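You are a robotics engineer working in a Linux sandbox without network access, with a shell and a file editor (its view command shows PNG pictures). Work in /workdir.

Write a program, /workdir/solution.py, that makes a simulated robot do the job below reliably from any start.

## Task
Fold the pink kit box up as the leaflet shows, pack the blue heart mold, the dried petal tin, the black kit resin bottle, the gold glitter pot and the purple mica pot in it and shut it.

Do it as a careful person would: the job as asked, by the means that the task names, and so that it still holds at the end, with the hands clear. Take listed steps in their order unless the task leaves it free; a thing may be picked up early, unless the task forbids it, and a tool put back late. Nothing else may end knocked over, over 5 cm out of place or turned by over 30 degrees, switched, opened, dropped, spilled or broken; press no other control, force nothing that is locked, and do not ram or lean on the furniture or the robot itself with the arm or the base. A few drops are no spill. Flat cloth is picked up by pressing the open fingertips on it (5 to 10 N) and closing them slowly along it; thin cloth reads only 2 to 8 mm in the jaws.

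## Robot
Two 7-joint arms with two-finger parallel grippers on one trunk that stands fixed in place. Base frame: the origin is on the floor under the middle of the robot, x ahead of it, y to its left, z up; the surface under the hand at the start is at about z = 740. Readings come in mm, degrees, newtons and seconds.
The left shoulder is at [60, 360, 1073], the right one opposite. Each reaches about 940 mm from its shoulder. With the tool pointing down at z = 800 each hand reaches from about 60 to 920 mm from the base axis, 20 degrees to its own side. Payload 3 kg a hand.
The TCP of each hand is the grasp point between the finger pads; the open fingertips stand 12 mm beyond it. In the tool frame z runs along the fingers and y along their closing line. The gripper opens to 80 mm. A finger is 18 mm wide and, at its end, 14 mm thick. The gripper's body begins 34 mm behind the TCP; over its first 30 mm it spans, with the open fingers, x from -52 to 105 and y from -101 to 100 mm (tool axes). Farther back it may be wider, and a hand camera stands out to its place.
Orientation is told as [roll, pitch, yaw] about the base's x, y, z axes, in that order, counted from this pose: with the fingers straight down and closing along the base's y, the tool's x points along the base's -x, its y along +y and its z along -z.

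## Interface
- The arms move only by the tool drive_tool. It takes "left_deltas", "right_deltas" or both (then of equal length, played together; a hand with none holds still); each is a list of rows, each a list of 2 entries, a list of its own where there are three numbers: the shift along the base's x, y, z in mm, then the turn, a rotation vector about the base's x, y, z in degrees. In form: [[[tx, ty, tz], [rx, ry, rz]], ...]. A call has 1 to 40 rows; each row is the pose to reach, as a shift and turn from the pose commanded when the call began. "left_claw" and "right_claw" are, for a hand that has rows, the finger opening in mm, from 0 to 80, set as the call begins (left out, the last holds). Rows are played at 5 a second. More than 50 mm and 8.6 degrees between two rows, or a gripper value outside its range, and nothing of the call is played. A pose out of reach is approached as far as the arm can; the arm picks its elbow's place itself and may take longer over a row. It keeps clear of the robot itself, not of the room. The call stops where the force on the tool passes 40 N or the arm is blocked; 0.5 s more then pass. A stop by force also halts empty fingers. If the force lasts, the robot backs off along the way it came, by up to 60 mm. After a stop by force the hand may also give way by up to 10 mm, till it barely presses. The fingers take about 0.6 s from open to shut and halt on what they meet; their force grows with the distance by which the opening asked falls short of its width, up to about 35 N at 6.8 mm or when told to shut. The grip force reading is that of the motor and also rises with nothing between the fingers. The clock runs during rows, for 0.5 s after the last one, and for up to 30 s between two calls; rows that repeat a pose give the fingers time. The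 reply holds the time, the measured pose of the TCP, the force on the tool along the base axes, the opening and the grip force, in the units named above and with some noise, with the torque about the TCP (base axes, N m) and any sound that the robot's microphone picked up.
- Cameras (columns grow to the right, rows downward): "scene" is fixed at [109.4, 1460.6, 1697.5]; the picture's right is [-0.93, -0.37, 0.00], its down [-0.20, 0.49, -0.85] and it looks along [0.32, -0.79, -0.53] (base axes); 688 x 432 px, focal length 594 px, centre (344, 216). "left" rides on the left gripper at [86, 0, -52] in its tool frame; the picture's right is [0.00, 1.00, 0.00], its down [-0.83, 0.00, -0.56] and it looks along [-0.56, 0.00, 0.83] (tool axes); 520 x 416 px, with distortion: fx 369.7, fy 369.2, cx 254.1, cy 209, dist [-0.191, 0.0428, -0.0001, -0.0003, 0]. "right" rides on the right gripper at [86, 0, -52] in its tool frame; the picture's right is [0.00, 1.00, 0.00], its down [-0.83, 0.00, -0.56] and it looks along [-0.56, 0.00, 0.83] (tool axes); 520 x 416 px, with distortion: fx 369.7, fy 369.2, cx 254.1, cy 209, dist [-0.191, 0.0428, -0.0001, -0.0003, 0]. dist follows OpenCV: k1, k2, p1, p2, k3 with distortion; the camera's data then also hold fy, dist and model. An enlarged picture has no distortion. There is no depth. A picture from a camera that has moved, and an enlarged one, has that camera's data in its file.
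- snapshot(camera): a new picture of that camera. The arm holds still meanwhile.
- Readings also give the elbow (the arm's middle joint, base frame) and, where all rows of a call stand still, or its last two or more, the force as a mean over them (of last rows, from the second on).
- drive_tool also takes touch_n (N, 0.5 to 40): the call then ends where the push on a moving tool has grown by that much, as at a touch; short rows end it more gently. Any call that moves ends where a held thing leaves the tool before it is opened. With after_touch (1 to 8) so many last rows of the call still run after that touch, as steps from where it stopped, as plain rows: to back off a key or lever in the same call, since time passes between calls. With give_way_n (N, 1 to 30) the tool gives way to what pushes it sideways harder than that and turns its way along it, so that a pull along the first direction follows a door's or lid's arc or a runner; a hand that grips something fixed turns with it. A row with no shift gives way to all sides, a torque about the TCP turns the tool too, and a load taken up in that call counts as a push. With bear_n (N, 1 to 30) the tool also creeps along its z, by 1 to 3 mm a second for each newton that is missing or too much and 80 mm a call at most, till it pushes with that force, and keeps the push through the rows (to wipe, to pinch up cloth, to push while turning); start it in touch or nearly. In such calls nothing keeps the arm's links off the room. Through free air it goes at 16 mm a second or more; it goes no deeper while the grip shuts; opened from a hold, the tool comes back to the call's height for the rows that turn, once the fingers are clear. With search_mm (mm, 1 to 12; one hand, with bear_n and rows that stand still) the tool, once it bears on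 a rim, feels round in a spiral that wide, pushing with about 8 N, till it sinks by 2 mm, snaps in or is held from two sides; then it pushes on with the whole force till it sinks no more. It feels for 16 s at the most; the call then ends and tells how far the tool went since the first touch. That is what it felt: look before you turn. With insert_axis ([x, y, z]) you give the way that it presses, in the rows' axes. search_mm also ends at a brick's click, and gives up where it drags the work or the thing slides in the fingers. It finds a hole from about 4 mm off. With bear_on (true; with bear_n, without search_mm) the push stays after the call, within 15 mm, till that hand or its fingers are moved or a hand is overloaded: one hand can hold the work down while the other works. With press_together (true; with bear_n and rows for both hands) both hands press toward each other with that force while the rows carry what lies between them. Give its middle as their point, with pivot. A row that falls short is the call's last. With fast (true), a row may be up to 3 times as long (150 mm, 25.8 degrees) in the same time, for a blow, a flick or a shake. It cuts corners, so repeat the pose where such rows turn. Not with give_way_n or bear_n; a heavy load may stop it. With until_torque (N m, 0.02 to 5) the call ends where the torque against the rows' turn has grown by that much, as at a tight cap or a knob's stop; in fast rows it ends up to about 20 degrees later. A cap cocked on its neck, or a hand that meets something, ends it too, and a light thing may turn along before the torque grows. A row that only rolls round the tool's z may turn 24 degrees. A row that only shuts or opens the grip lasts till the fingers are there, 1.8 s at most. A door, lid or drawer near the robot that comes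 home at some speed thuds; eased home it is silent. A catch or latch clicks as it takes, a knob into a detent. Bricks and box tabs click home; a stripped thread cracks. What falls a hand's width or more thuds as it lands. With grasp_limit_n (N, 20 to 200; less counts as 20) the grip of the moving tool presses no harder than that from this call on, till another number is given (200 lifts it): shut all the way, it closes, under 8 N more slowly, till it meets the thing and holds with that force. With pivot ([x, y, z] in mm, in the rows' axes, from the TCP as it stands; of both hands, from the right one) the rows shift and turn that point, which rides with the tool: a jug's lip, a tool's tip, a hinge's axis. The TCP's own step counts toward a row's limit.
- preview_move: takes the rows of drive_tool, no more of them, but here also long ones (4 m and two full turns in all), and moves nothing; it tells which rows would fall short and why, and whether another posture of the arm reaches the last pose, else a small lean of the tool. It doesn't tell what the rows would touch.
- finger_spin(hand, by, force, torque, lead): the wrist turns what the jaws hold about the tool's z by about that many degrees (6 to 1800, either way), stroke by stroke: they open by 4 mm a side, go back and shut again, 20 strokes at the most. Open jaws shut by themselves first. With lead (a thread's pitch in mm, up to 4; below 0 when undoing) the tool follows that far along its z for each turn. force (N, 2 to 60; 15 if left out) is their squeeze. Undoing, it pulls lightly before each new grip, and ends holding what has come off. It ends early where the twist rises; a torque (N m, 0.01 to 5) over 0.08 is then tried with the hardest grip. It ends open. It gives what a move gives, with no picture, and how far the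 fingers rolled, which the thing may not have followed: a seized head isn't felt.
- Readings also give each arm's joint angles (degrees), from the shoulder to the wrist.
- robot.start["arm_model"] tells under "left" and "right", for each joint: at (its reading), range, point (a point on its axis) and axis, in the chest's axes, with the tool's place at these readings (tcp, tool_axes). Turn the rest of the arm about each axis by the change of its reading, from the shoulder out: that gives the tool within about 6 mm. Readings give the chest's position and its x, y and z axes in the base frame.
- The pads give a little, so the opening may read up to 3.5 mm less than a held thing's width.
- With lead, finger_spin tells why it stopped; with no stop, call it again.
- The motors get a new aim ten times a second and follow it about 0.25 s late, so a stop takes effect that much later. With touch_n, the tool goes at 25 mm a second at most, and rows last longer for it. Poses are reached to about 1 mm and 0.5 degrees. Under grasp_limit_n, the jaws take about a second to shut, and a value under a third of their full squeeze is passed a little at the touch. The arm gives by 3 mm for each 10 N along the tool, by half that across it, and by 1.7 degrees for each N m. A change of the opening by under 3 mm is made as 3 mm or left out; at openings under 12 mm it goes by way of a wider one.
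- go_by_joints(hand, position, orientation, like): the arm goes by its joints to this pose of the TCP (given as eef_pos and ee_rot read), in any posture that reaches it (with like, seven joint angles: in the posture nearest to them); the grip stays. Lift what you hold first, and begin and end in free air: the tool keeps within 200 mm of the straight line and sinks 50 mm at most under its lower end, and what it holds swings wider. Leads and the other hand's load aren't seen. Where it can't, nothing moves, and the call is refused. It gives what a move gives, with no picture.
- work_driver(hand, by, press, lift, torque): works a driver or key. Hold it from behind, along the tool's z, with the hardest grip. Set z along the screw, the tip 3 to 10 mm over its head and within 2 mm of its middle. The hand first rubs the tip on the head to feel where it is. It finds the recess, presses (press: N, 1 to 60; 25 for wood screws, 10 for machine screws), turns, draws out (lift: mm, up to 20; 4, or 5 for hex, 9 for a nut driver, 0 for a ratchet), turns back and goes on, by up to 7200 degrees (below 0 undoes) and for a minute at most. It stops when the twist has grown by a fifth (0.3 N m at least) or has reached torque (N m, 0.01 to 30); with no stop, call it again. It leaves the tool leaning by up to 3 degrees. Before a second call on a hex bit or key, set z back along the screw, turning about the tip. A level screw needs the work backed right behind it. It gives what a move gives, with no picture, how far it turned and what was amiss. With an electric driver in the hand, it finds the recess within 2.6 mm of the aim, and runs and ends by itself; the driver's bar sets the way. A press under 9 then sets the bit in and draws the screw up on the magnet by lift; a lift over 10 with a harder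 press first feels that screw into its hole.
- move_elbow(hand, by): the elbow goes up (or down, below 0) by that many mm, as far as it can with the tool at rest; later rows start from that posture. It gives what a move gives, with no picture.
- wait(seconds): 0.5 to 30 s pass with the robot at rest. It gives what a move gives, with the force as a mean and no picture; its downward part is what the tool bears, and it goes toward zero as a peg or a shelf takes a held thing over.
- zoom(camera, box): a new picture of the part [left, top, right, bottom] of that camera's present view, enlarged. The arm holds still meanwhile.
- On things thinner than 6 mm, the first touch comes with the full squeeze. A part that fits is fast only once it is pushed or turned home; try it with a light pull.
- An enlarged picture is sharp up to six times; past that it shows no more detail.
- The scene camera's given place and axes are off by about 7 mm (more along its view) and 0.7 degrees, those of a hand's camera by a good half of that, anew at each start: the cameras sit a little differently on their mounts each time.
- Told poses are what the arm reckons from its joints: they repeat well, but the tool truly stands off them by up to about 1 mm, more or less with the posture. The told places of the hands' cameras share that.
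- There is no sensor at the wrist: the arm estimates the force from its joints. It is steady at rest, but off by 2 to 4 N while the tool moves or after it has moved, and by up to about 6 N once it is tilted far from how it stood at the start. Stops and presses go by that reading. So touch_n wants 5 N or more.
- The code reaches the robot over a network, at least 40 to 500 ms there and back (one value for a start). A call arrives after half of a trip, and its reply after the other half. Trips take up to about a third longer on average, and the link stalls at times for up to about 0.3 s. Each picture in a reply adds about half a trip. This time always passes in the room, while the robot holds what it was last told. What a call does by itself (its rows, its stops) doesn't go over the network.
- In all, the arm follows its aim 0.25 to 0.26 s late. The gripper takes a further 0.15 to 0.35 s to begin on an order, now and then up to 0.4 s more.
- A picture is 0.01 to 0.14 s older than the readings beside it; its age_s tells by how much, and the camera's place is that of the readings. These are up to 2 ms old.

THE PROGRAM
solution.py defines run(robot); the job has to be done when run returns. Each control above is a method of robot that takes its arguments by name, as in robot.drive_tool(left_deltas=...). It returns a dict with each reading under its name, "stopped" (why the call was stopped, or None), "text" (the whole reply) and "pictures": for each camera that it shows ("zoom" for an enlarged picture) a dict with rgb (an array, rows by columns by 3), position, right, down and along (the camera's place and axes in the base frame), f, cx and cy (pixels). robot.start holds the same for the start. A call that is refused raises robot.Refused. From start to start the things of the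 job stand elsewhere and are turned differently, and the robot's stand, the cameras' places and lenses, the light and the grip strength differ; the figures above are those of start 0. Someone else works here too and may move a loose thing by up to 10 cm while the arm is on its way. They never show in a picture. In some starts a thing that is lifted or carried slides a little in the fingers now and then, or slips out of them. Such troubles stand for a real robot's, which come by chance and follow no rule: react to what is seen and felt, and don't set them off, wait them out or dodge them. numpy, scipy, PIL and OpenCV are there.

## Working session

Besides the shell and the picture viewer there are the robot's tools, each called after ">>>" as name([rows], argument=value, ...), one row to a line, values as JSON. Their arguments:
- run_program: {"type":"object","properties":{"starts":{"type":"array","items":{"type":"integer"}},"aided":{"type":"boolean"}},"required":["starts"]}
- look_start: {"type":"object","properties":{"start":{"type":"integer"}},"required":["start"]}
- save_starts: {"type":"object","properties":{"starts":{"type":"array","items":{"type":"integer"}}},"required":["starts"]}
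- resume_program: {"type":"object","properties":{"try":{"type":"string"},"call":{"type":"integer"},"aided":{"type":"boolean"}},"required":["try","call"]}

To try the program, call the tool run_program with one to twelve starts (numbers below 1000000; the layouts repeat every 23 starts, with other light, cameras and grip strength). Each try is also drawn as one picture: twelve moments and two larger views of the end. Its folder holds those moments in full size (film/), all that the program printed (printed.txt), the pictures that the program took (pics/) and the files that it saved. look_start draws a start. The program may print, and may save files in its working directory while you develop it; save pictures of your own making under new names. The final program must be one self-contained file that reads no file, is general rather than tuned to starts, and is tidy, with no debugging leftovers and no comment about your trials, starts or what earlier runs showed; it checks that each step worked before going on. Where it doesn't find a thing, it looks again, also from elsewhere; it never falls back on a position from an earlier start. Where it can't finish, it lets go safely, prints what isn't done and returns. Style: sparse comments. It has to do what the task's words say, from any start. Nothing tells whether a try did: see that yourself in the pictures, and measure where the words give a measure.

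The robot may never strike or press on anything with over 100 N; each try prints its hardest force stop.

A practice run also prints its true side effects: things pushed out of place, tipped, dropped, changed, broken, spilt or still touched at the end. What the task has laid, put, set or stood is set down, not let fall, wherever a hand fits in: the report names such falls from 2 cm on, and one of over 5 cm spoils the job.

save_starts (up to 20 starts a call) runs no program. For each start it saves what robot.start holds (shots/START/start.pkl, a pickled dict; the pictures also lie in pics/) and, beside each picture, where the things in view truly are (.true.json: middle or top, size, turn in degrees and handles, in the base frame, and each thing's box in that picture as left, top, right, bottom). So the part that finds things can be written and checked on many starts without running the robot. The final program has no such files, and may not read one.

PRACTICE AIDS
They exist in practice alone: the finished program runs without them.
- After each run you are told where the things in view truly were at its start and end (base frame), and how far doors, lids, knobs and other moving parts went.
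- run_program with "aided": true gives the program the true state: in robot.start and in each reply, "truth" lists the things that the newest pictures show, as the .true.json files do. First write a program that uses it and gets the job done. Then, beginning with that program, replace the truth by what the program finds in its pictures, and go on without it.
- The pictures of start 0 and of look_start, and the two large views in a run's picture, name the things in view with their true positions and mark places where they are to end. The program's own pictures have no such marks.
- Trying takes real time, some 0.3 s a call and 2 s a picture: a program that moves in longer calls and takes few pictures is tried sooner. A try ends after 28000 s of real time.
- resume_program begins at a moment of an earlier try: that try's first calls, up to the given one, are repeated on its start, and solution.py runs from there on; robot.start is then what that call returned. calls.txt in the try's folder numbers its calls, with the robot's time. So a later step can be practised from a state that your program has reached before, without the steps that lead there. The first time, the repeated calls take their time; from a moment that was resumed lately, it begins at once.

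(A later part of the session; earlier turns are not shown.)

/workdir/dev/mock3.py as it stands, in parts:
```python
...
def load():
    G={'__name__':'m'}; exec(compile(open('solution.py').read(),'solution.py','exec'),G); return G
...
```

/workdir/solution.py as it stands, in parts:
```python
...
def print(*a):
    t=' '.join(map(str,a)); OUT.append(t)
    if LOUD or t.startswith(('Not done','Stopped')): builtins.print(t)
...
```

>>> run_program(starts=[4,5,6,8,10,13], aided=true)

```text
start 4: the program ran to its end; ended at 680 s after 287 calls; force stops 0; side effects: none; picture: runs/051_start4/film.png
truly, at the start (base frame, mm): pink kit box middle [676.0, 185.0, 741.0], turned -9.0 degrees; blue heart mold middle [780.0, -215.0, 757.0], turned -106.0 degrees; pink kit box inside top [676.0, 187.0, 743.0], turned -9.0 degrees; dried petal tin middle [652.0, -191.0, 757.0], turned -98.0 degrees; black kit resin bottle middle [791.0, -130.0, 758.0], turned -97.0 degrees; gold glitter pot middle [703.0, -114.0, 759.0], turned -91.0 degrees; purple mica pot middle [618.0, -104.0, 759.0], turned -109.0 degrees; pink kit box left side middle [559.0, 204.0, 741.0], turned to 0.0 degrees (shut 90.0, open 0.0); pink kit box left front ear middle [541.0, 93.0, 741.0], turned to -0.0 degrees (shut 90.0, open 0.0); pink kit box left back ear middle [577.0, 315.0, 741.0], turned to 0.0 degrees (shut 90.0, open 0.0); pink kit box front wall middle [657.0, 74.0, 741.0], turned to -0.0 degrees (shut 90.0, open 0.0); pink kit box back wall middle [694.0, 297.0, 741.0], turned to -0.0 degrees (shut 90.0, open 0.0); pink kit box wall top middle [653.0, 44.0, 741.0], turned to -0.0 degrees (shut 90.0, open 0.0); kit goods board middle [700.0, -156.0, 744.0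], turned -101.0 degrees; pink kit box inner wall middle [648.0, 15.0, 741.0], turned to -0.0 degrees (shut 90.0, open 0.0); pink kit box left lid wing middle [605.0, 424.0, 741.0], turned to 0.0 degrees (shut 90.0, open 0.0)
truly, at the end (base frame, mm): pink kit box wall top middle [595.0, 2.0, 795.0], turned to 85.8 degrees (shut 90.0, open 0.0); pink kit box front wall middle [595.0, -1.0, 768.0], turned to 89.5 degrees (shut 90.0, open 0.0); pink kit box lid flap middle [596.0, 10.0, 771.0], turned to 86.9 degrees (shut 90.0, open 0.0); pink kit box inner wall middle [596.0, 6.0, 769.0], turned to 93.4 degrees (shut 90.0, open 0.0); pink kit box back wall middle [621.0, 172.0, 768.0], turned to 87.7 degrees (shut 90.0, open 0.0); pink kit box left lid wing middle [524.0, 101.0, 773.0], turned to 94.7 degrees (shut 90.0, open 0.0); pink kit box left side middle [518.0, 98.0, 768.0], turned to 91.4 degrees (shut 90.0, open 0.0); pink kit box lid middle [609.0, 92.0, 794.0], turned to 92.8 degrees (shut 90.0, open 0.0); kit goods board middle [700.0, -156.0, 744.0], turned -101.0 degrees; pink kit box right side middle [697.0, 71.0, 768.0], turned to 91.4 degrees (shut 90.0, open 0.0)
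truly, parts that move: pink kit box left side turns from 90 (shut) to 0 (open) degrees: 0 at the start, 0 to 159.5 on the way, 91.4 at the end; pink kit box left front ear turns from 90 (shut) to 0 (open) degrees: -0 at the start, -73.1 to 157.3 on the way, 89.6 at the end; pink kit box left back ear turns from 90 (shut) to 0 (open) degrees: 0 at the start, -73 to 156.3 on the way, 89.5 at the end; pink kit box front wall turns from 90 (shut) to 0 (open) degrees: -0 at the start, -0 to 90.5 on the way, 89.5 at the end; pink kit box back wall turns from 90 (shut) to 0 (open) degrees: -0 at the start, -0.3 to 90.5 on the way, 87.7 at the end; pink kit box wall top turns from 90 (shut) to 0 (open) degrees: -0 at the start, -0 to 133.4 on the way, 85.8 at the end; pink kit box inner wall turns from 90 (shut) to 0 (open) degrees: -0 at the start, -0.8 to 105.8 on the way, 93.4 at the end; pink kit box left lid wing turns from 90 (shut) to 0 (open) degrees: 0 at the start, 0 to 172 on the way, 94.7 at the end

start 5: the program ran to its end; ended at 670 s after 283 calls; force stops 2, the hardest at 48 N; side effects: none; picture: runs/051_start5/film.png
truly, at the start (base frame, mm): pink kit box middle [640.0, 183.0, 741.0], turned -6.0 degrees; blue heart mold middle [793.0, -162.0, 757.0], turned -76.0 degrees; pink kit box inside top [640.0, 184.0, 743.0], turned -6.0 degrees; dried petal tin middle [671.0, -206.0, 757.0], turned -68.0 degrees; black kit resin bottle middle [760.0, -84.0, 758.0], turned -67.0 degrees; gold glitter pot middle [675.0, -114.0, 759.0], turned -61.0 degrees; purple mica pot middle [597.0, -148.0, 759.0], turned -79.0 degrees; pink kit box left side middle [522.0, 196.0, 741.0], turned to 0.0 degrees (shut 90.0, open 0.0); pink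 kit box left front ear middle [510.0, 84.0, 741.0], turned to -0.0 degrees (shut 90.0, open 0.0); pink kit box left back ear middle [535.0, 307.0, 741.0], turned to 0.0 degrees (shut 90.0, open 0.0); pink kit box front wall middle [627.0, 70.0, 741.0], turned to -0.0 degrees (shut 90.0, open 0.0); pink kit box wall top middle [624.0, 40.0, 741.0], turned to -0.0 degrees (shut 90.0, open 0.0); pink kit box back wall middle [652.0, 295.0, 741.0], turned to -0.0 degrees (shut 90.0, open 0.0); pink kit box inner wall middle [621.0, 11.0, 741.0], turned to -0.0 degrees (shut 90.0, open 0.0); pink kit box right side middle [757.0, 170.0, 741.0], turned to 0.0 degrees (shut 90.0, open 0.0); pink kit box right front ear middle [745.0, 58.0, 741.0], turned to -0.0 degrees (shut 90.0, open 0.0)
truly, at the end (base frame, mm): pink kit box wall top middle [596.0, 3.0, 795.0], turned to 87.3 degrees (shut 90.0, open 0.0); pink kit box front wall middle [596.0, -1.0, 768.0], turned to 89.5 degrees (shut 90.0, open 0.0); pink kit box inner wall middle [597.0, 6.0, 769.0], turned to 91.9 degrees (shut 90.0, open 0.0); pink kit box lid flap middle [597.0, 11.0, 769.0], turned to 86.3 degrees (shut 90.0, open 0.0); pink kit box back wall middle [621.0, 172.0, 768.0], turned to 87.7 degrees (shut 90.0, open 0.0); pink kit box left lid wing middle [524.0, 102.0, 772.0], turned to 92.4 degrees (shut 90.0, open 0.0); pink kit box left side middle [519.0, 99.0, 768.0], turned to 91.4 degrees (shut 90.0, open 0.0); pink kit box lid middle [609.0, 92.0, 793.0], turned to 93.5 degrees (shut 90.0, open 0.0); kit goods board middle [694.0, -152.0, 744.0], turned -71.0 degrees; pink kit box right side middle [698.0, 72.0, 768.0], turned to 91.4 degrees (shut 90.0, open 0.0)
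truly, parts that move: pink kit box left side turns from 90 (shut) to 0 (open) degrees: 0 at the start, 0 to 160 on the way, 91.4 at the end; pink kit box left front ear turns from 90 (shut) to 0 (open) degrees: -0 at the start, -74.9 to 158.1 on the way, 89.6 at the end; pink kit box left back ear turns from 90 (shut) to 0 (open) degrees: 0 at the start, -74.9 to 156.2 on the way, 89.5 at the end; pink kit box front wall turns from 90 (shut) to 0 (open) degrees: -0 at the start, -0 to 90.5 on the way, 89.5 at the end; pink kit box wall top turns from 90 (shut) to 0 (open) degrees: -0 at the start, -0 to 134.4 on the way, 87.3 at the end; pink kit box back wall turns from 90 (shut) to 0 (open) degrees: -0 at the start, -0.2 to 90.4 on the way, 87.7 at the end; pink kit box inner wall turns from 90 (shut) to 0 (open) degrees: -0 at the start, -1.7 to 108 on the way, 91.9 at the end; pink kit box right side turns from 90 (shut) to 0 (open) degrees: 0 at the start, 0 to 159.9 on the way, 91.4 at the end
Stopped while shutting the lid: stopped in row 2 (left hand): the force on the tool passed its limit at 48 N (the readings are from after the stop); the commanded pose is now the measured one
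Stopped while shutting the lid: stopped in row 13 (right hand): the force on the tool passed its limit at 40 N (the readings are from after the stop); the commanded pose is now the measured one

start 6: the program ran to its end; ended at 671 s after 269 calls; force stops 0; side effects: none; picture: runs/051_start6/film.png
truly, at the start (base frame, mm): pink kit box middle [674.0, 184.0, 741.0], turned 4.0 degrees; blue heart mold middle [799.0, -171.0, 757.0], turned -84.0 degrees; pink kit box inside top [674.0, 186.0, 743.0], turned 4.0 degrees; dried petal tin middle [671.0, -196.0, 757.0], turned -76.0 degrees; black kit resin bottle middle [778.0, -88.0, 758.0], turned -75.0 degrees; gold glitter pot middle [689.0, -105.0, 759.0], turned -69.0 degrees; purple mica pot middle [607.0, -128.0, 759.0], turned -87.0 degrees; pink kit box left side middle [556.0, 175.0, 741.0], turned to 0.0 degrees (shut 90.0, open 0.0); kit goods board middle [702.0, -146.0, 744.0], turned -79.0 degrees; pink kit box left back ear middle [548.0, 288.0, 741.0], turned to 0.0 degrees (shut 90.0, open 0.0); pink kit box left front ear middle [565.0, 63.0, 741.0], turned to -0.0 degrees (shut 90.0, open 0.0); pink kit box back wall middle [666.0, 297.0, 741.0], turned to -0.0 degrees (shut 90.0, open 0.0); pink kit box front wall middle [682.0, 71.0, 741.0], turned to -0.0 degrees (shut 90.0, open 0.0); pink kit box left lid wing middle [550.0, 400.0, 741.0], turned to 0.0 degrees (shut 90.0, open 0.0); pink kit box wall top middle [685.0, 41.0, 741.0], turned to -0.0 degrees (shut 90.0, open 0.0); pink kit box inner wall middle [687.0, 12.0, 741.0], turned to -0.0 degrees (shut 90.0, open 0.0)
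truly, at the end (base frame, mm): pink kit box middle [606.0, 84.0, 741.0], turned -9.0 degrees; pink kit box wall top middle [594.0, 2.0, 795.0], turned to 87.2 degrees (shut 90.0, open 0.0); pink kit box front wall middle [593.0, -1.0, 768.0], turned to 89.5 degrees (shut 90.0, open 0.0); pink kit box lid flap middle [595.0, 10.0, 771.0], turned to 87.0 degrees (shut 90.0, open 0.0); pink kit box inner wall middle [594.0, 6.0, 769.0], turned to 92.0 degrees (shut 90.0, open 0.0); pink kit box back wall middle [619.0, 171.0, 768.0], turned to 87.6 degrees (shut 90.0, open 0.0); pink kit box left lid wing middle [522.0, 101.0, 773.0], turned to 94.1 degrees (shut 90.0, open 0.0); pink kit box left side middle [516.0, 98.0, 768.0], turned to 90.2 degrees (shut 90.0, open 0.0); pink kit box lid middle [607.0, 92.0, 794.0], turned to 92.7 degrees (shut 90.0, open 0.0); pink kit box right lid wing middle [691.0, 75.0, 773.0], turned to 94.1 degrees (shut 90.0, open 0.0); kit goods board middle [702.0, -146.0, 744.0], turned -79.0 degrees; pink kit box right side middle [697.0, 71.0, 768.0], turned to 89.9 degrees (shut 90.0, open 0.0); kit box leaflet middle [1010.0, 236.0, 873.0], turned -90.0 degrees
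truly, parts that move: pink kit box left side turns from 90 (shut) to 0 (open) degrees: 0 at the start, 0 to 158.9 on the way, 90.2 at the end; pink kit box left back ear turns from 90 (shut) to 0 (open) degrees: 0 at the start, -71.2 to 157.2 on the way, 89.5 at the end; pink kit box left front ear turns from 90 (shut) to 0 (open) degrees: -0 at the start, -71.3 to 156.9 on the way, 89.6 at the end; pink kit box back wall turns from 90 (shut) to 0 (open) degrees: -0 at the start, -1.1 to 90.5 on the way, 87.6 at the end; pink kit box front wall turns from 90 (shut) to 0 (open) degrees: -0 at the start, -0 to 90.5 on the way, 89.5 at the end; pink kit box left lid wing turns from 90 (shut) to 0 (open) degrees: 0 at the start, 0 to 172 on the way, 94.1 at the end; pink kit box wall top turns from 90 (shut) to 0 (open) degrees: -0 at the start, -0 to 133.6 on the way, 87.2 at the end; pink kit box inner wall turns from 90 (shut) to 0 (open) degrees: -0 at the start, -1.8 to 104 on the way, 92 at the end

start 8: the program ran to its end; ended at 626 s after 269 calls; force stops 0; side effects: none; picture: runs/051_start8/film.png
truly, at the start (base frame, mm): pink kit box middle [652.0, 160.0, 741.0], turned -31.0 degrees; blue heart mold middle [786.0, -189.0, 757.0], turned -89.0 degrees; pink kit box inside top [653.0, 162.0, 743.0], turned -31.0 degrees; dried petal tin middle [657.0, -202.0, 757.0], turned -81.0 degrees; black kit resin bottle middle [772.0, -105.0, 758.0], turned -80.0 degrees; gold glitter pot middle [682.0, -114.0, 759.0], turned -74.0 degrees; purple mica pot middle [599.0, -129.0, 759.0], turned -92.0 degrees; pink kit box left side middle [551.0, 222.0, 741.0], turned to 0.0 degrees (shut 90.0, open 0.0); kit goods board middle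 [692.0, -156.0, 744.0], turned -84.0 degrees; pink kit box left front ear middle [493.0, 126.0, 741.0], turned to -0.0 degrees (shut 90.0, open 0.0); pink kit box left back ear middle [610.0, 318.0, 741.0], turned to 0.0 degrees (shut 90.0, open 0.0); pink kit box front wall middle [593.0, 64.0, 741.0], turned to -0.0 degrees (shut 90.0, open 0.0); pink kit box inner wall middle [562.0, 13.0, 741.0], turned to -0.0 degrees (shut 90.0, open 0.0); pink kit box wall top middle [578.0, 38.0, 741.0], turned to -0.0 degrees (shut 90.0, open 0.0); pink kit box back wall middle [711.0, 257.0, 741.0], turned to -0.0 degrees (shut 90.0, open 0.0); pink kit box right front ear middle [694.0, 3.0, 741.0], turned to -0.0 degrees (shut 90.0, open 0.0)
truly, at the end (base frame, mm): pink kit box middle [606.0, 84.0, 741.0], turned -9.0 degrees; pink kit box wall top middle [593.0, 1.0, 795.0], turned to 84.4 degrees (shut 90.0, open 0.0); pink kit box front wall middle [592.0, -2.0, 768.0], turned to 89.5 degrees (shut 90.0, open 0.0); pink kit box lid flap middle [594.0, 10.0, 772.0], turned to 87.1 degrees (shut 90.0, open 0.0); pink kit box inner wall middle [594.0, 5.0, 769.0], turned to 94.8 degrees (shut 90.0, open 0.0); pink kit box back wall middle [619.0, 171.0, 768.0], turned to 87.6 degrees (shut 90.0, open 0.0); pink kit box left lid wing middle [521.0, 101.0, 773.0], turned to 92.4 degrees (shut 90.0, open 0.0); pink kit box lid middle [607.0, 91.0, 794.0], turned to 92.6 degrees (shut 90.0, open 0.0); pink kit box left side middle [515.0, 98.0, 768.0], turned to 89.4 degrees (shut 90.0, open 0.0); kit goods board middle [692.0, -156.0, 744.0], turned -84.0 degrees; pink kit box right side middle [696.0, 70.0, 768.0], turned to 89.6 degrees (shut 90.0, open 0.0)
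truly, parts that move: pink kit box left side turns from 90 (shut) to 0 (open) degrees: 0 at the start, 0 to 159.9 on the way, 89.4 at the end; pink kit box left front ear turns from 90 (shut) to 0 (open) degrees: -0 at the start, -74.6 to 156.8 on the way, 89.6 at the end; pink kit box left back ear turns from 90 (shut) to 0 (open) degrees: 0 at the start, -74.5 to 157.6 on the way, 89.5 at the end; pink kit box front wall turns from 90 (shut) to 0 (open) degrees: -0 at the start, -0 to 90.5 on the way, 89.5 at the end; pink kit box inner wall turns from 90 (shut) to 0 (open) degrees: -0 at the start, -0.7 to 104.6 on the way, 94.8 at the end; pink kit box wall top turns from 90 (shut) to 0 (open) degrees: -0 at the start, -0 to 134 on the way, 84.4 at the end; pink kit box back wall turns from 90 (shut) to 0 (open) degrees: -0 at the start, -0.4 to 90.5 on the way, 87.6 at the end; pink kit box right front ear turns from 90 (shut) to 0 (open) degrees: -0 at the start, -73.8 to 156.8 on the way, 89.6 at the end

start 10: the program ran to its end; ended at 714 s after 307 calls; force stops 1, the hardest at 40 N; side effects: none; picture: runs/051_start10/film.png
truly, at the start (base frame, mm): pink kit box middle [637.0, 213.0, 741.0], turned 0.0 degrees; blue heart mold middle [782.0, -201.0, 757.0], turned -103.0 degrees; pink kit box inside top [637.0, 215.0, 743.0], turned 0.0 degrees; dried petal tin middle [654.0, -182.0, 757.0], turned -95.0 degrees; black kit resin bottle middle [790.0, -116.0, 758.0], turned -94.0 degrees; gold glitter pot middle [701.0, -103.0, 759.0], turned -88.0 degrees; purple mica pot middle [616.0, -97.0, 759.0], turned -106.0 degrees; pink kit box left side middle [519.0, 214.0, 741.0], turned to 0.0 degrees (shut 90.0, open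 0.0); pink kit box left front ear middle [519.0, 101.0, 741.0], turned to -0.0 degrees (shut 90.0, open 0.0); pink kit box left back ear middle [519.0, 326.0, 741.0], turned to 0.0 degrees (shut 90.0, open 0.0); pink kit box front wall middle [637.0, 100.0, 741.0], turned to -0.0 degrees (shut 90.0, open 0.0); pink kit box back wall middle [637.0, 327.0, 741.0], turned to -0.0 degrees (shut 90.0, open 0.0); pink kit box wall top middle [637.0, 70.0, 741.0], turned to -0.0 degrees (shut 90.0, open 0.0); pink kit box inner wall middle [636.0, 41.0, 741.0], turned to -0.0 degrees (shut 90.0, open 0.0); pink kit box right side middle [755.0, 213.0, 741.0], turned to 0.0 degrees (shut 90.0, open 0.0); pink kit box left lid wing middle [530.0, 438.0, 741.0], turned to 0.0 degrees (shut 90.0, open 0.0)
truly, at the end (base frame, mm): pink kit box middle [613.0, 88.0, 741.0], turned -7.0 degrees; pink kit box wall top middle [603.0, 5.0, 795.0], turned to 82.3 degrees (shut 90.0, open 0.0); pink kit box lid flap middle [604.0, 13.0, 773.0], turned to 87.6 degrees (shut 90.0, open 0.0); pink kit box front wall middle [603.0, 2.0, 768.0], turned to 89.5 degrees (shut 90.0, open 0.0); pink kit box inner wall middle [604.0, 9.0, 769.0], turned to 96.8 degrees (shut 90.0, open 0.0); pink kit box back wall middle [624.0, 175.0, 768.0], turned to 87.7 degrees (shut 90.0, open 0.0); pink kit box left lid wing middle [529.0, 102.0, 774.0], turned to 94.0 degrees (shut 90.0, open 0.0); pink kit box left side middle [522.0, 99.0, 768.0], turned to 89.2 degrees (shut 90.0, open 0.0); pink kit box lid middle [614.0, 95.0, 795.0], turned to 92.2 degrees (shut 90.0, open 0.0); kit goods board middle [700.0, -146.0, 744.0], turned -98.0 degrees; pink kit box right lid wing middle [698.0, 82.0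, 774.0], turned to 95.0 degrees (shut 90.0, open 0.0); pink kit box right side middle [704.0, 77.0, 768.0], turned to 89.2 degrees (shut 90.0, open 0.0)
truly, parts that move: pink kit box left side turns from 90 (shut) to 0 (open) degrees: 0 at the start, 0 to 159.7 on the way, 89.2 at the end; pink kit box left front ear turns from 90 (shut) to 0 (open) degrees: -0 at the start, -73.7 to 157.9 on the way, 89.6 at the end; pink kit box left back ear turns from 90 (shut) to 0 (open) degrees: 0 at the start, -73.7 to 156.9 on the way, 89.5 at the end; pink kit box front wall turns from 90 (shut) to 0 (open) degrees: -0 at the start, -0 to 90.5 on the way, 89.5 at the end; pink kit box back wall turns from 90 (shut) to 0 (open) degrees: -0 at the start, -0.4 to 90.5 on the way, 87.7 at the end; pink kit box wall top turns from 90 (shut) to 0 (open) degrees: -0 at the start, -0 to 132 on the way, 82.3 at the end; pink kit box inner wall turns from 90 (shut) to 0 (open) degrees: -0 at the start, -0 to 109.5 on the way, 96.8 at the end; pink kit box right side turns from 90 (shut) to 0 (open) degrees: 0 at the start, 0 to 159.1 on the way, 89.2 at the end
Stopped while raising a side wall: stopped in row 5 (right hand): the force on the tool passed its limit at 40 N (the readings are from after the stop); the commanded pose is now the measured one

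start 13: the program ran to its end; ended at 661 s after 268 calls; force stops 0; side effects: none; picture: runs/051_start13/film.png
truly, at the start (base frame, mm): pink kit box middle [593.0, 173.0, 741.0], turned 4.0 degrees; blue heart mold middle [779.0, -196.0, 757.0], turned -93.0 degrees; pink kit box inside top [593.0, 175.0, 743.0], turned 4.0 degrees; dried petal tin middle [649.0, -200.0, 757.0], turned -85.0 degrees; black kit resin bottle middle [772.0, -111.0, 758.0], turned -84.0 degrees; gold glitter pot middle [682.0, -114.0, 759.0], turned -78.0 degrees; purple mica pot middle [597.0, -123.0, 759.0], turned -96.0 degrees; pink kit box back wall middle [585.0, 286.0, 741.0], turned to -0.0 degrees (shut 90.0, open 0.0); pink kit box left side middle [476.0, 164.0, 741.0], turned to -0.0 degrees (shut 90.0, open 0.0); pink kit box left back ear middle [467.0, 276.0, 741.0], turned to 0.0 degrees (shut 90.0, open 0.0); pink kit box right side middle [711.0, 182.0, 741.0], turned to 0.0 degrees (shut 90.0, open 0.0); pink kit box front wall middle [602.0, 60.0, 741.0], turned to -0.0 degrees (shut 90.0, open 0.0); pink kit box right back ear middle [702.0, 294.0, 741.0], turned to 0.0 degrees (shut 90.0, open 0.0); pink kit box left front ear middle [484.0, 52.0, 741.0], turned to -0.0 degrees (shut 90.0, open 0.0); pink kit box lid middle [576.0, 394.0, 741.0], turned to 0.0 degrees (shut 90.0, open 0.0); pink kit box wall top middle [605.0, 30.0, 741.0], turned to -0.0 degrees (shut 90.0, open 0.0)
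truly, at the end (base frame, mm): pink kit box middle [603.0, 86.0, 741.0], turned -8.0 degrees; pink kit box wall top middle [592.0, 3.0, 795.0], turned to 84.3 degrees (shut 90.0, open 0.0); pink kit box front wall middle [591.0, 0.0, 768.0], turned to 89.5 degrees (shut 90.0, open 0.0); pink kit box inner wall middle [592.0, 7.0, 769.0], turned to 94.8 degrees (shut 90.0, open 0.0); pink kit box lid flap middle [593.0, 11.0, 770.0], turned to 86.7 degrees (shut 90.0, open 0.0); pink kit box back wall middle [615.0, 173.0, 768.0], turned to 87.7 degrees (shut 90.0, open 0.0); pink kit box left lid wing middle [519.0, 101.0, 773.0], turned to 94.9 degrees (shut 90.0, open 0.0); pink kit box left side middle [513.0, 98.0, 768.0], turned to 89.9 degrees (shut 90.0, open 0.0); pink kit box lid middle [604.0, 93.0, 793.0], turned to 93.1 degrees (shut 90.0, open 0.0); kit goods board middle [688.0, -156.0, 744.0], turned -88.0 degrees; pink kit box right side middle [694.0, 73.0, 768.0], turned to 89.4 degrees (shut 90.0, open 0.0)
truly, parts that move: pink kit box back wall turns from 90 (shut) to 0 (open) degrees: -0 at the start, -0.3 to 90.5 on the way, 87.7 at the end; pink kit box left side turns from 90 (shut) to 0 (open) degrees: -0 at the start, -0 to 161.1 on the way, 89.9 at the end; pink kit box left back ear turns from 90 (shut) to 0 (open) degrees: 0 at the start, -77.7 to 157.5 on the way, 89.5 at the end; pink kit box right side turns from 90 (shut) to 0 (open) degrees: 0 at the start, 0 to 159.3 on the way, 89.4 at the end; pink kit box front wall turns from 90 (shut) to 0 (open) degrees: -0 at the start, -0 to 90.5 on the way, 89.5 at the end; pink kit box right back ear turns from 90 (shut) to 0 (open) degrees: 0 at the start, -73.2 to 158.1 on the way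, 89.7 at the end; pink kit box left front ear turns from 90 (shut) to 0 (open) degrees: -0 at the start, -77.7 to 156.4 on the way, 89.6 at the end; pink kit box lid turns from 90 (shut) to 0 (open) degrees: 0 at the start, 0 to 93.1 on the way, 93.1 at the end
```

```bash
cd /workdir; cp -r src src_051; cat runs/051_start4/out.txt | cut -c1-230; echo; cat runs/051_start5/out.txt | cut -c1-230
```

```text
#27 t36 blank [[-1.7, -5.2, 5.3, -0.2, 0.2, -0.3], [0.1, -1.9, -0.3, 0.2, 0.4, -0.2]] box 675,186,-9.3 err -0.3,0.8,-0.3 q0.54 j3 24 -2 cpu2
#41 t75 wall LS=89 LF=-35 LB=-36 box 681,186,-11.0 err -0.4,1.0,0.1 q0.83 j3 23 -0 cpu4
#50 t95 box box 594,214,-8.1 err -0.2,1.0,0.1 q0.83 j3 39 3 cpu4
#64 t138 wall RS=89 RF=-37 RB=-37 box 591,216,-5.6 err -0.1,1.1,0.4 q0.94 j3 40 2 cpu4
#74 t164 in RB=82 box 589,215,-5.7 err -0.1,0.9,0.1 q0.94 j3 43 4 cpu2
#84 t186 in LS=85 LB=82 box 590,215,-6.0 err 0.1,0.9,-0.1 q0.92 j3 31 5 cpu2
#94 t212 in RF=82 box 588,216,-6.6 err -0.2,0.8,0.4 q0.91 j3 27 7 cpu2
#104 t237 in LF=83 box 590,217,-6.3 err 0.0,0.9,-0.3 q0.90 j3 26 11 cpu2
#116 t269 wall WT=58(true 69) IW=18(true 4) box 591,219,-6.2 err -0.3,0.8,-0.2 q0.89 j3 28 14 cpu2
   #137 !! grip:172<latch:861 heard: click, click
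#142 t325 slots LS=90 RF=86 FW=93 WT=74(true 82) IW=115(true 98) box 597,221,-6.2 err 1.0,0.1,-0.2 q0.91 j3 25 5 cpu6
#150 t347 box LF=90 WT=83 IW=96 box 596,84,-9.3 err -0.6,2.1,-0.3 q0.81 j3 25 6 cpu3
#164 t388 wing RW=97 box 602,85,-7.2 err 1.3,1.8,0.8 q0.91 j3 26 7 cpu1
#178 t426 wing LW=97 box 604,85,-8.1 err 2.1,0.3,-0.1 q0.90 j3 24 8 cpu1
#190 t457 flap FL=54 box 607,85,-7.8 err 1.7,0.2,0.2 q0.91 j3 23 9 cpu1
#200 t485 wall BW=18 LID=18 FL=45 box 606,87,-8.1 err 0.3,1.1,-0.1 q0.91 j3 7 -0 cpu3
#203 search heart:[778, -212, 748]e3.2/0 petal:[653, -189, 748]e2.2/-1 resin:[789, -130, 748]e2.1/0 glitter:[703, -112, 748]e1.5 mica:[619, -104, 748]e1.1 cpu1
#205   look heart:[780, -214, 748]e0.7/0 cpu1
#207   look heart:[786, -218, 740]e6.7/0 cpu0
#216 t522 into heart:in[-28, -43]e2.1/2 box 606,86,-8.6 err -0.2,0.4,-0.7 q0.78 j3 -0 -1 cpu0
#218   look petal:[653, -191, 748]e1.0/0 cpu1
#220   look petal:[652, -192, 748]e0.5/0 cpu0
#229 t551 into heart:in[-28, -42]e2.6/0 petal:in[37, -31]e1.2/0 box 606,86,-8.6 err -0.1,0.1,-0.7 q0.77 j3 -0 3 cpu0
#231   look resin:[795, -132, 740]e4.3/1 cpu1
#233   look resin:[796, -132, 740]e5.9/1 cpu0
#242 t579 into heart:in[-28, -43]e1.1/2 petal:in[36, -31]e1.7/0 resin:in[-43, 25]e0.4/2 box 606,86,-8.5 err -0.1,0.4,-0.6 q0.80 j3 -0 4 cpu0
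#244   look glitter:[704, -114, 748]e1.1 cpu1
#246   look glitter:[702, -114, 748]e1.1 cpu0
#255 t607 into heart:in[-28, -43]e1.1/2 petal:in[36, -31]e1.7/0 resin:in[-43, 25]e0.1/2 glitter:in[38, 25]e1.6 box 605,86,-8.7 err -0.3,0.4,-0.8 q0.77 j3 -0 6 cpu0
#257   look mica:[619, -104, 748]e1.1 cpu1
#259   look mica:[618, -104, 748]e0.5 cpu0
#268 t632 into heart:in[-28, -43]e0.9/2 petal:in[36, -31]e1.3/1 resin:in[-43, 24]e0.7/2 glitter:in[38, 25]e1.2 mica:in[-2, 46]e1.2 box 606,86,-8.6 err 0.1,0.2,-0.7 q0.79 j3 -0 5 cpu0
#271 t636 pot box 606,87,-8.1 err 0.5,1.3,-0.1 q0.92 j3 7 8 cpu0
#287 gap -1.0 {'BW': 87.7, 'FL': 86.9}

#9 t10 blank [[1.1, 2.5, 6.0, -0.0, 0.1, -0.1], [4.0, 0.7, 5.0, 0.2, 0.0, 0.5]] box 640,184,-6.3 err 0.1,0.7,-0.3 q0.83 j3 -1 14 cpu1
#23 t47 wall LS=89 LF=-37 LB=-38 box 644,183,-8.3 err 0.2,1.0,-0.1 q0.89 j3 -4 13 cpu5
#32 t66 box box 595,214,-8.0 err 0.3,1.2,-0.0 q0.90 j3 1 15 cpu0
#46 t103 wall RS=88 RF=-36 RB=-36 box 592,217,-5.3 err 0.4,0.8,-0.3 q0.95 j3 4 15 cpu4
#56 t128 in RB=81 box 592,217,-5.4 err 0.1,1.2,-0.0 q0.95 j3 10 14 cpu2
#66 t149 in LB=82 box 593,216,-5.4 err -0.1,0.9,-0.1 q0.93 j3 1 14 cpu3
#76 t174 in RF=81 box 592,218,-5.6 err 0.1,1.3,0.4 q0.92 j3 -0 14 cpu2
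#86 t199 in LS=84 LF=81 box 595,219,-5.2 err -0.2,1.1,-0.2 q0.93 j3 -1 16 cpu2
#98 t230 wall WT=67 IW=7 box 596,220,-4.9 err 0.1,0.7,0.1 q0.91 j3 -0 18 cpu2
   #119 !! grip:172<latch:861 heard: click, click
#124 t283 slots LS=90 LF=88 RF=90 FW=93 WT=62(true 82) IW=127(true 97) box 601,224,-4.9 err 1.0,0.8,0.1 q0.92 j3 1 8 cpu7
#132 t304 box WT=83 IW=96 box 598,84,-8.8 err 0.3,1.5,0.2 q0.95 j3 1 9 cpu3
#146 t342 wing RW=96 box 602,85,-7.3 err 1.5,1.3,-0.3 q0.96 j3 6 10 cpu1
#160 t379 wing LW=95 box 604,85,-8.2 err 1.7,0.9,-0.2 q0.94 j3 7 10 cpu1
#172 t412 flap FL=54 box 606,85,-8.3 err 1.2,0.4,-0.3 q0.92 j3 8 10 cpu1
#182 t439 wall BW=19 LID=21 FL=44 box 606,88,-8.4 err 0.7,1.6,-0.4 q0.94 j3 -5 2 cpu3
#185 search heart:[790, -160, 748]e3.2/-1 petal:[670, -204, 748]e2.1/1 resin:[758, -83, 748]e2.2/2 glitter:[676, -112, 748]e1.8 mica:[598, -146, 748]e1.8 cpu1
#187   look heart:[793, -162, 748]e0.5/0 cpu1
#189   look heart:[798, -160, 740]e5.2/0 cpu0
#198 t474 into heart:in[-28, -38]e3.2/1 box 605,88,-8.5 err -0.7,1.7,-0.4 q0.83 j3 -12 -1 cpu0
#200   look petal:[671, -204, 748]e1.5/1 cpu1
#202   look petal:[670, -204, 748]e1.6/1 cpu0
#211 t502 into heart:in[-28, -38]e3.4/-2 petal:in[36, -31]e2.1/0 box 605,88,-8.5 err -0.6,1.9,-0.4 q0.84 j3 -12 2 cpu0
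#213   look resin:[758, -83, 748]e1.8/1 cpu1
#215   look resin:[764, -81, 740]e5.4/0 cpu0
#224 t529 into heart:in[-28, -38]e3.3/1 petal:in[36, -31]e2.0/0 resin:in[-44, 25]e1.3/2 box 605,88,-8.5 err -0.5,1.8,-0.4 q0.85 j3 -12 3 cpu0
#226   look glitter:[676, -112, 748]e1.8 cpu1
#228   look glitter:[674, -112, 748]e2.1 cpu0
#237 t557 into heart:in[-28, -38]e3.1/-2 petal:in[36, -31]e1.6/0 resin:in[-43, 25]e1.0/2 glitter:in[37, 27]e2.6 box 605,88,-8.5 err -0.6,1.6,-0.4 q0.85 j3 -12 4 cpu0
#239   look mica:[598, -146, 748]e2.1 cpu1
#241   look mica:[597, -147, 748]e1.0 cpu0
#250 t582 into heart:in[-28, -38]e3.7/1 petal:in[36, -31]e1.8/0 resin:in[-43, 25]e1.2/2 glitter:in[37, 27]e2.0 mica:in[-3, 48]e0.5 box 605,88,-8.5 err -0.6,1.8,-0.4 q0.85 j3 -12 4 cpu0
#253 t585 pot box 606,88,-8.4 err 0.8,1.6,-0.4 q0.94 j3 -3 6 cpu0
   #257 !! shut:1016<shut_up:1101 stopped in row 2 (left hand): the force on the tool passed its limit at 48 N (the readings are from after the stop); the commanded pose is now the measured one
Stopped while shutting the lid: stopped in row 2 (left hand): the force on the tool passed its limit at 48 N (the readings are from after the stop); the commanded pose is now the measured one
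#261 gap 90 {'BW': 26.9, 'LID': 26.5, 'FL': 53.8}
   #263 !! reach:181<shut:1014 stopped in row 13 (right hand): the force on the tool passed its limit at 40 N (the readings are from after the stop); the commanded pose is now the measured one
Stopped while shutting the lid: stopped in row 13 (right hand): the force on the tool passed its limit at 40 N (the readings are from after the stop); the commanded pose is now the measured one
#267 gap 90 {'BW': 26.6, 'LID': 25.9, 'FL': 53.8}
#283 gap -1.5 {'BW': 87.7, 'FL': 86.3}
```

View /workdir/runs/051_start5/film.png

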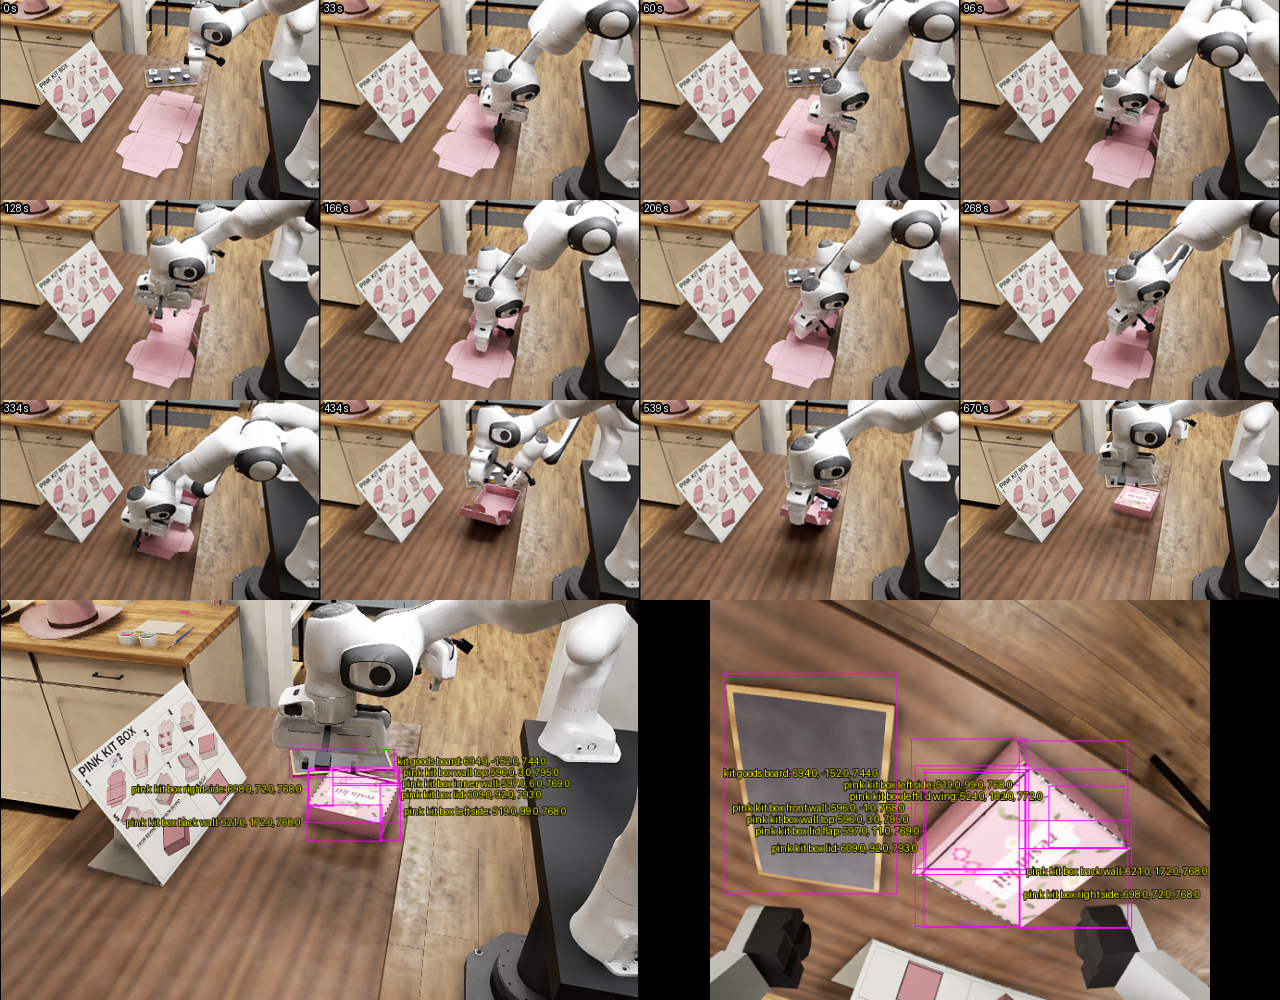

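```bash
cd /workdir; for s in 6 8 10 13; do echo "== $s"; grep -v -e ' in ' -e '  look .*748]e[0-2]' -e into runs/051_start$s/out.txt | cut -c1-170; grep into runs/051_start$s/out.txt | tail -1 | cut -c1-200; done; sed -n 1008,1020p solution.py; cat > dev/tr.py <<'EOF'
import sys,pickle,numpy as np
np.set_printoptions(suppress=True,linewidth=200,precision=1)
T=pickle.load(open(f'/workdir/runs/{sys.argv[1]}/trace.pkl','rb')); a,b=map(int,sys.argv[2:4])
AB=dict(zip(['left side','right side','left front ear','right front ear','left back ear','right back ear','front wall','wall top','inner wall','back wall','lid','left lid wing','right lid wing','lid flap'],'LS RS LF RF LB RB FW WT IW BW LID LW RW FL'.split()))
for e in T:
    if a<=e['call']<=b:
        r=e['reply']; tr={t['name'].replace('pink kit box ',''):t for t in r.get('truth') or []}
        print(f"#{e['call']} t{r['time_s']:.0f} {e['where']}",*[f"{h[0]}{len(e['args'].get(h+'_deltas',[]))} {np.round(r[h+'_eef_pos']).astype(int).tolist()} {np.round(r[h+'_ee_rot']).astype(int).tolist()} F{np.round(r[h+'_wrist_force']).astype(int).tolist()} w{r[h+'_width']:.0f}" for h in ('left','right') if h+'_deltas' in e['args'] or e['name']!='drive_tool'],*[f"{AB[k]}={t['now']:.0f}" for k,t in tr.items() if AB.get(k) in sys.argv[4:]],(r['stopped'] or '')[:40])
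EOF
python3 dev/tr.py 051_start5 253 281 BW LID FL
```

```text
== 6
#9 t11 blank [[-2.2, -4.0, 5.4, -0.2, -0.4, 0.0], [1.1, 4.5, 5.9, 0.4, 0.0, 0.2]] box 673,184,4.3 err -0.8,0.4,0.2 q0.79 j3 2 11 cpu1
#23 t50 wall LS=89 LF=-37 LB=-35 box 679,185,2.5 err -0.1,0.3,0.3 q0.92 j3 -1 11 cpu4
#32 t70 box box 594,215,-8.0 err -0.2,0.1,0.1 q0.89 j3 9 14 cpu4
#46 t114 wall RS=89 RF=-36 RB=-36 box 590,218,-5.1 err -0.3,0.6,0.3 q0.94 j3 13 13 cpu4
#98 t247 wall WT=73 box 592,222,-5.0 err -0.1,0.9,0.0 q0.90 j3 6 17 cpu2
   #119 !! grip:172<latch:861 heard: click, click
#124 t307 slots LS=90 RS=92 RF=86 FW=92 WT=72(true 83) IW=117(true 97) box 596,227,-4.5 err 1.0,0.6,0.5 q0.87 j3 6 8 cpu7
#132 t330 box LF=90 RF=90 WT=83 IW=96 box 596,84,-9.4 err -0.6,0.8,-0.1 q0.94 j3 7 8 cpu2
#146 t371 wing RW=97 box 605,85,-7.3 err 1.7,0.5,0.7 q0.93 j3 11 9 cpu1
#160 t411 wing LW=98 box 603,85,-9.0 err 0.2,0.1,0.0 q0.82 j3 10 10 cpu1
#172 t445 flap FL=54 box 606,86,-8.6 err 0.8,0.5,0.4 q0.89 j3 11 10 cpu1
#182 t473 wall BW=18 LID=18 FL=46 box 605,87,-8.6 err -0.4,0.8,0.4 q0.89 j3 -1 1 cpu3
#185 search heart:[797, -171, 748]e2.0/0 petal:[672, -195, 748]e1.1/0 resin:[776, -90, 748]e2.5/-1 glitter:[690, -106, 748]e1.4 mica:[608, -128, 748]e1.5 cpu1
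#189   look heart:[805, -172, 740]e6.0/1 cpu0
#215   look resin:[784, -88, 740]e5.5/0 cpu0
#253 t627 pot box 605,87,-8.6 err -0.0,0.8,0.4 q0.90 j3 -0 6 cpu0
#269 gap -1.0 {'BW': 87.6, 'LID': 92.7, 'FL': 87.0}
#250 t623 into heart:in[-28, -41]e2.2/-1 petal:in[38, -33]e1.3/0 resin:in[-42, 23]e1.2/2 glitter:in[38, 24]e1.3 mica:in[-2, 46]e1.2 box 605,86,-8.8 err 0.1,0.1,0.1 q0.76 j3 -8 4 cpu0
== 8
#9 t10 blank [[3.1, -1.3, 10.7, 0.1, -0.1, -0.1], [0.5, 1.6, 4.5, 0.1, 0.4, -0.1]] box 652,161,-31.2 err 0.2,0.7,-0.2 q0.78 j3 4 11 cpu1
#23 t48 wall LS=88 LF=-38 LB=-37 box 657,159,-33.2 err 0.2,0.4,-0.2 q0.87 j3 6 10 cpu4
#32 t67 box box 595,215,-8.0 err -0.4,0.0,-0.0 q0.88 j3 13 13 cpu5
#46 t108 wall RS=89 RF=-37 RB=-36 box 591,217,-5.8 err 0.4,0.5,0.2 q0.95 j3 17 13 cpu4
#98 t233 wall WT=62(true 68) IW=14(true 4) box 594,222,-5.9 err -0.4,-0.7,0.1 q0.90 j3 10 18 cpu3
   #117 !! latch:859<roll_front:848 heard: click, click
#124 t288 slots RS=91 LF=87 RF=88 FW=93 WT=72(true 80) IW=117(true 99) box 597,226,-5.5 err 0.8,0.0,0.5 q0.91 j3 10 8 cpu7
#132 t310 box WT=83 IW=96 box 597,84,-9.2 err 0.0,0.8,-0.2 q0.93 j3 10 8 cpu2
#146 t348 wing RW=96 box 603,85,-7.4 err 1.3,0.6,0.6 q0.95 j3 14 9 cpu1
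#160 t385 wing LW=95 box 603,86,-8.8 err 1.1,0.2,0.2 q0.93 j3 13 10 cpu1
#172 t416 flap FL=55 box 607,86,-8.5 err 1.0,0.0,0.5 q0.91 j3 14 10 cpu1
#182 t443 wall BW=18 LID=18 FL=47 box 606,87,-8.7 err 0.6,1.1,0.3 q0.93 j3 1 1 cpu3
#185 search heart:[785, -188, 748]e1.1/-1 petal:[657, -202, 748]e0.0/0 resin:[770, -106, 748]e1.6/-1 glitter:[683, -114, 748]e1.0 mica:[600, -130, 748]e0.7 cpu1
#189   look heart:[792, -190, 740]e6.6/0 cpu0
#213   look resin:[776, -105, 740]e4.5/1 cpu1
#215   look resin:[778, -104, 740]e6.5/0 cpu0
#253 t585 pot box 606,87,-8.7 err 0.6,1.3,0.3 q0.92 j3 1 6 cpu0
#269 gap -1.0 {'BW': 87.6, 'FL': 87.1}
#250 t581 into heart:in[-29, -41]e1.7/3 petal:in[37, -32]e0.6/-1 resin:in[-42, 23]e1.4/2 glitter:in[37, 25]e1.2 mica:in[-2, 47]e0.7 box 606,86,-8.9 err 0.3,0.3,0.0 q0.85 j3 -7 4 cpu0
== 10
#9 t11 blank [[-0.3, 0.3, 6.9, -0.4, -0.2, -0.1], [-2.5, 3.7, 8.7, 0.0, 0.0, -0.3]] box 637,215,-0.1 err -0.0,1.3,-0.1 q0.72 j3 0 14 cpu1
#20 t30 wall box 640,205,-0.7 err 0.1,1.3,0.3 q0.83 j3 0 13 cpu4
#34 t71 wall LS=88 LF=-37 LB=-36 box 645,205,-2.8 err 0.1,1.1,0.0 q0.88 j3 -2 13 cpu5
#43 t89 box box 595,214,-8.1 err -0.1,1.3,-0.1 q0.84 j3 4 14 cpu0
#57 t126 wall RS=88 RF=-35 RB=-35 box 591,217,-5.2 err 0.1,1.6,-0.2 q0.94 j3 8 14 cpu4
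#109 t254 wall WT=66 IW=10 box 595,221,-5.9 err -0.2,0.9,0.1 q0.89 j3 5 18 cpu2
   #131 !! latch:860<roll_front:848 heard: click, click
#137 t316 slots LS=90 RF=87 FW=91 WT=81 IW=108(true 99) box 598,225,-5.9 err 0.4,1.6,0.1 q0.93 j3 5 8 cpu6
#145 t337 box IW=96 box 599,85,-9.2 err -0.1,2.1,-0.2 q0.92 j3 5 9 cpu1
#159 t376 wing RW=7 box 606,86,-6.9 err 0.9,2.3,0.1 q0.93 j3 10 9 cpu1
#173 t414 wing RW=97 box 610,88,-5.9 err 0.6,1.7,0.1 q0.94 j3 13 10 cpu1
#187 t451 wing LW=95 box 610,89,-7.0 err 0.7,1.4,-0.0 q0.93 j3 12 10 cpu1
   #192 !! bear:207<pin:212 right hand out of reach, approached as far as the arm can: row 3 (row 3: the arm is stretched; short by 0.0 mm and 0.0 degrees)
#199 t482 flap FL=52 box 615,88,-6.6 err 0.7,1.3,0.4 q0.92 j3 13 11 cpu1
#209 t509 wall BW=23 LID=9 FL=46 box 615,90,-6.8 err 0.7,1.9,0.2 q0.92 j3 0 3 cpu3
#212 search heart:[780, -200, 748]e1.6/0 petal:[654, -181, 748]e1.0/0 resin:[788, -116, 748]e2.0/-2 glitter:[702, -102, 748]e0.7 mica:[616, -96, 748]e1.1 cpu1
#242   look resin:[795, -116, 740]e5.0/0 cpu0
#255   look glitter:- cpu0
#262 search heart:in[-28, -34]e2.3/1 petal:in[37, -30]e1.8/-1 resin:in[-43, 26]e0.7/2 glitter:[796, -122, 748]e1.1 mica:[618, -96, 748]e2.5 cpu2
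#291 t671 pot box 615,90,-6.8 err 0.7,1.8,0.2 q0.93 j3 1 7 cpu0
#307 gap -0.5 {'BW': 87.7, 'FL': 87.6}
#288 t667 into heart:in[-28, -34]e2.5/1 petal:in[37, -31]e1.0/1 resin:in[-43, 26]e0.9/2 glitter:in[37, 25]e0.9 mica:in[-1, 49]e0.4 box 614,90,-6.9 err -0.4,1.2,-0.2 q0.65 j3 -7 4 cpu1
== 13
#9 t12 blank [[5.5, -0.1, -3.2, 0.2, 0.0, 0.0], [1.2, 2.5, 2.0, 0.4, 0.4, -0.4]] box 594,173,4.7 err 0.9,0.4,0.4 q0.83 j3 -0 16 cpu1
#23 t51 wall LS=90 LF=-38 LB=-40 box 600,174,2.9 err 0.8,0.3,-0.1 q0.93 j3 7 16 cpu4
#32 t70 box box 597,216,-7.6 err 1.0,0.4,0.4 q0.89 j3 10 17 cpu0
#46 t109 wall RS=88 RF=-37 RB=-36 box 594,219,-4.9 err 0.9,0.2,0.1 q0.95 j3 12 16 cpu4
#98 t244 wall WT=65 IW=12(true 7) box 599,223,-3.9 err 0.8,-0.0,0.1 q0.93 j3 7 5 cpu3
   #118 !! grip:172<latch:861 heard: click, click
#123 t302 slots RF=88 FW=92 WT=69(true 81) IW=120(true 98) box 602,227,-3.4 err 1.2,0.5,0.6 q0.92 j3 6 -0 cpu6
#131 t324 box WT=83 IW=96 box 596,84,-8.8 err 1.1,0.7,0.2 q0.94 j3 7 -1 cpu2
#145 t364 wing RW=98 box 602,85,-7.0 err 2.5,1.0,1.0 q0.95 j3 11 2 cpu1
#159 t404 wing LW=96 box 603,86,-8.2 err 2.9,0.6,0.8 q0.93 j3 11 4 cpu1
#171 t437 flap FL=55 box 606,86,-8.2 err 2.3,0.3,0.8 q0.92 j3 12 6 cpu1
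#181 t465 wall BW=18 LID=17 FL=47 box 605,87,-8.0 err 2.2,0.5,0.0 q0.93 j3 -1 -4 cpu3
#184 search heart:[780, -194, 748]e2.1/-2 petal:[651, -200, 748]e2.1/0 resin:[772, -112, 748]e0.5/-1 glitter:[684, -114, 748]e2.1 mica:[599, -123, 748]e2.0 cpu1
#214   look resin:[778, -111, 740]e6.0/0 cpu0
#252 t618 pot box 606,87,-8.0 err 2.4,0.4,-0.0 q0.93 j3 -0 6 cpu0
#268 gap -1.0 {'BW': 87.7, 'FL': 86.7}
#249 t614 into heart:in[-27, -35]e1.8/-1 petal:in[39, -32]e1.3/-1 resin:in[-42, 26]e0.8/2 glitter:in[40, 25]e1.4 mica:in[-1, 48]e1.8 box 604,87,-8.1 err 0.9,-0.0,0.1 q0.88 j3 -8 3 cpu0
            return box.pose(0, y, z, 90, 0, -lean)

        back, lid = self.angle('back'), self.angle('lid')
        under = moved(on_lid(back, lid, 140, 50), box.axes @ vec(0, 60, 0))
        arms.go({'left': [at_least(moved(arms.aim['left'], Y * 60), TABLE + 230), at_least(under, TABLE + 230)]},
                step=45, swing=8, hold=0)
        arms.reach({'left': under, 'right': before(-99, 35, 30)}, {'left': 80, 'right': 0})
        # Drawing the lid outward while pushing it makes the back wall rise first.
        arms.go({'left': [on_lid(back, lid, 140, 50), on_lid(45, 20, 140, 50), on_lid(60, 22, 138, 50),
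                          on_lid(75, 24, 136, 50), on_lid(88, 27, 134, 50), on_lid(88, 42, 134, 42),
                          on_lid(86, 38, 100, 34), on_lid(86, 38, 60, 28), on_lid(88, 47, 61, 28),
                          on_lid(88, 47, 62, 46)]}, step=10, swing=4)
        arms.go({'left': astride(37)}, step=5, swing=3)Traceback (most recent call last):
  File "/workdir/dev/tr.py", line 8, in <module>
    print(f"#{e['call']} t{r['time_s']:.0f} {e['where']}",*[f"{h[0]}{len(e['args'].get(h+'_deltas',[]))} {np.round(r[h+'_eef_pos']).astype(int).tolist()} {np.round(r[h+'_ee_rot']).astype(int).tolist()} F{np.round(r[h+'_wrist_force']).astype(int).tolist()} w{r[h+'_width']:.0f}" for h in ('left','right') if h+'_deltas' in e['args'] or e['name']!='drive_tool'],*[f"{AB[k]}={t['now']:.0f}" for k,t in tr.items() if AB.get(k) in sys.argv[4:]],(r['stopped'] or '')[:40])
                           ~^^^^^^^^^^
KeyError: 'time_s'
```

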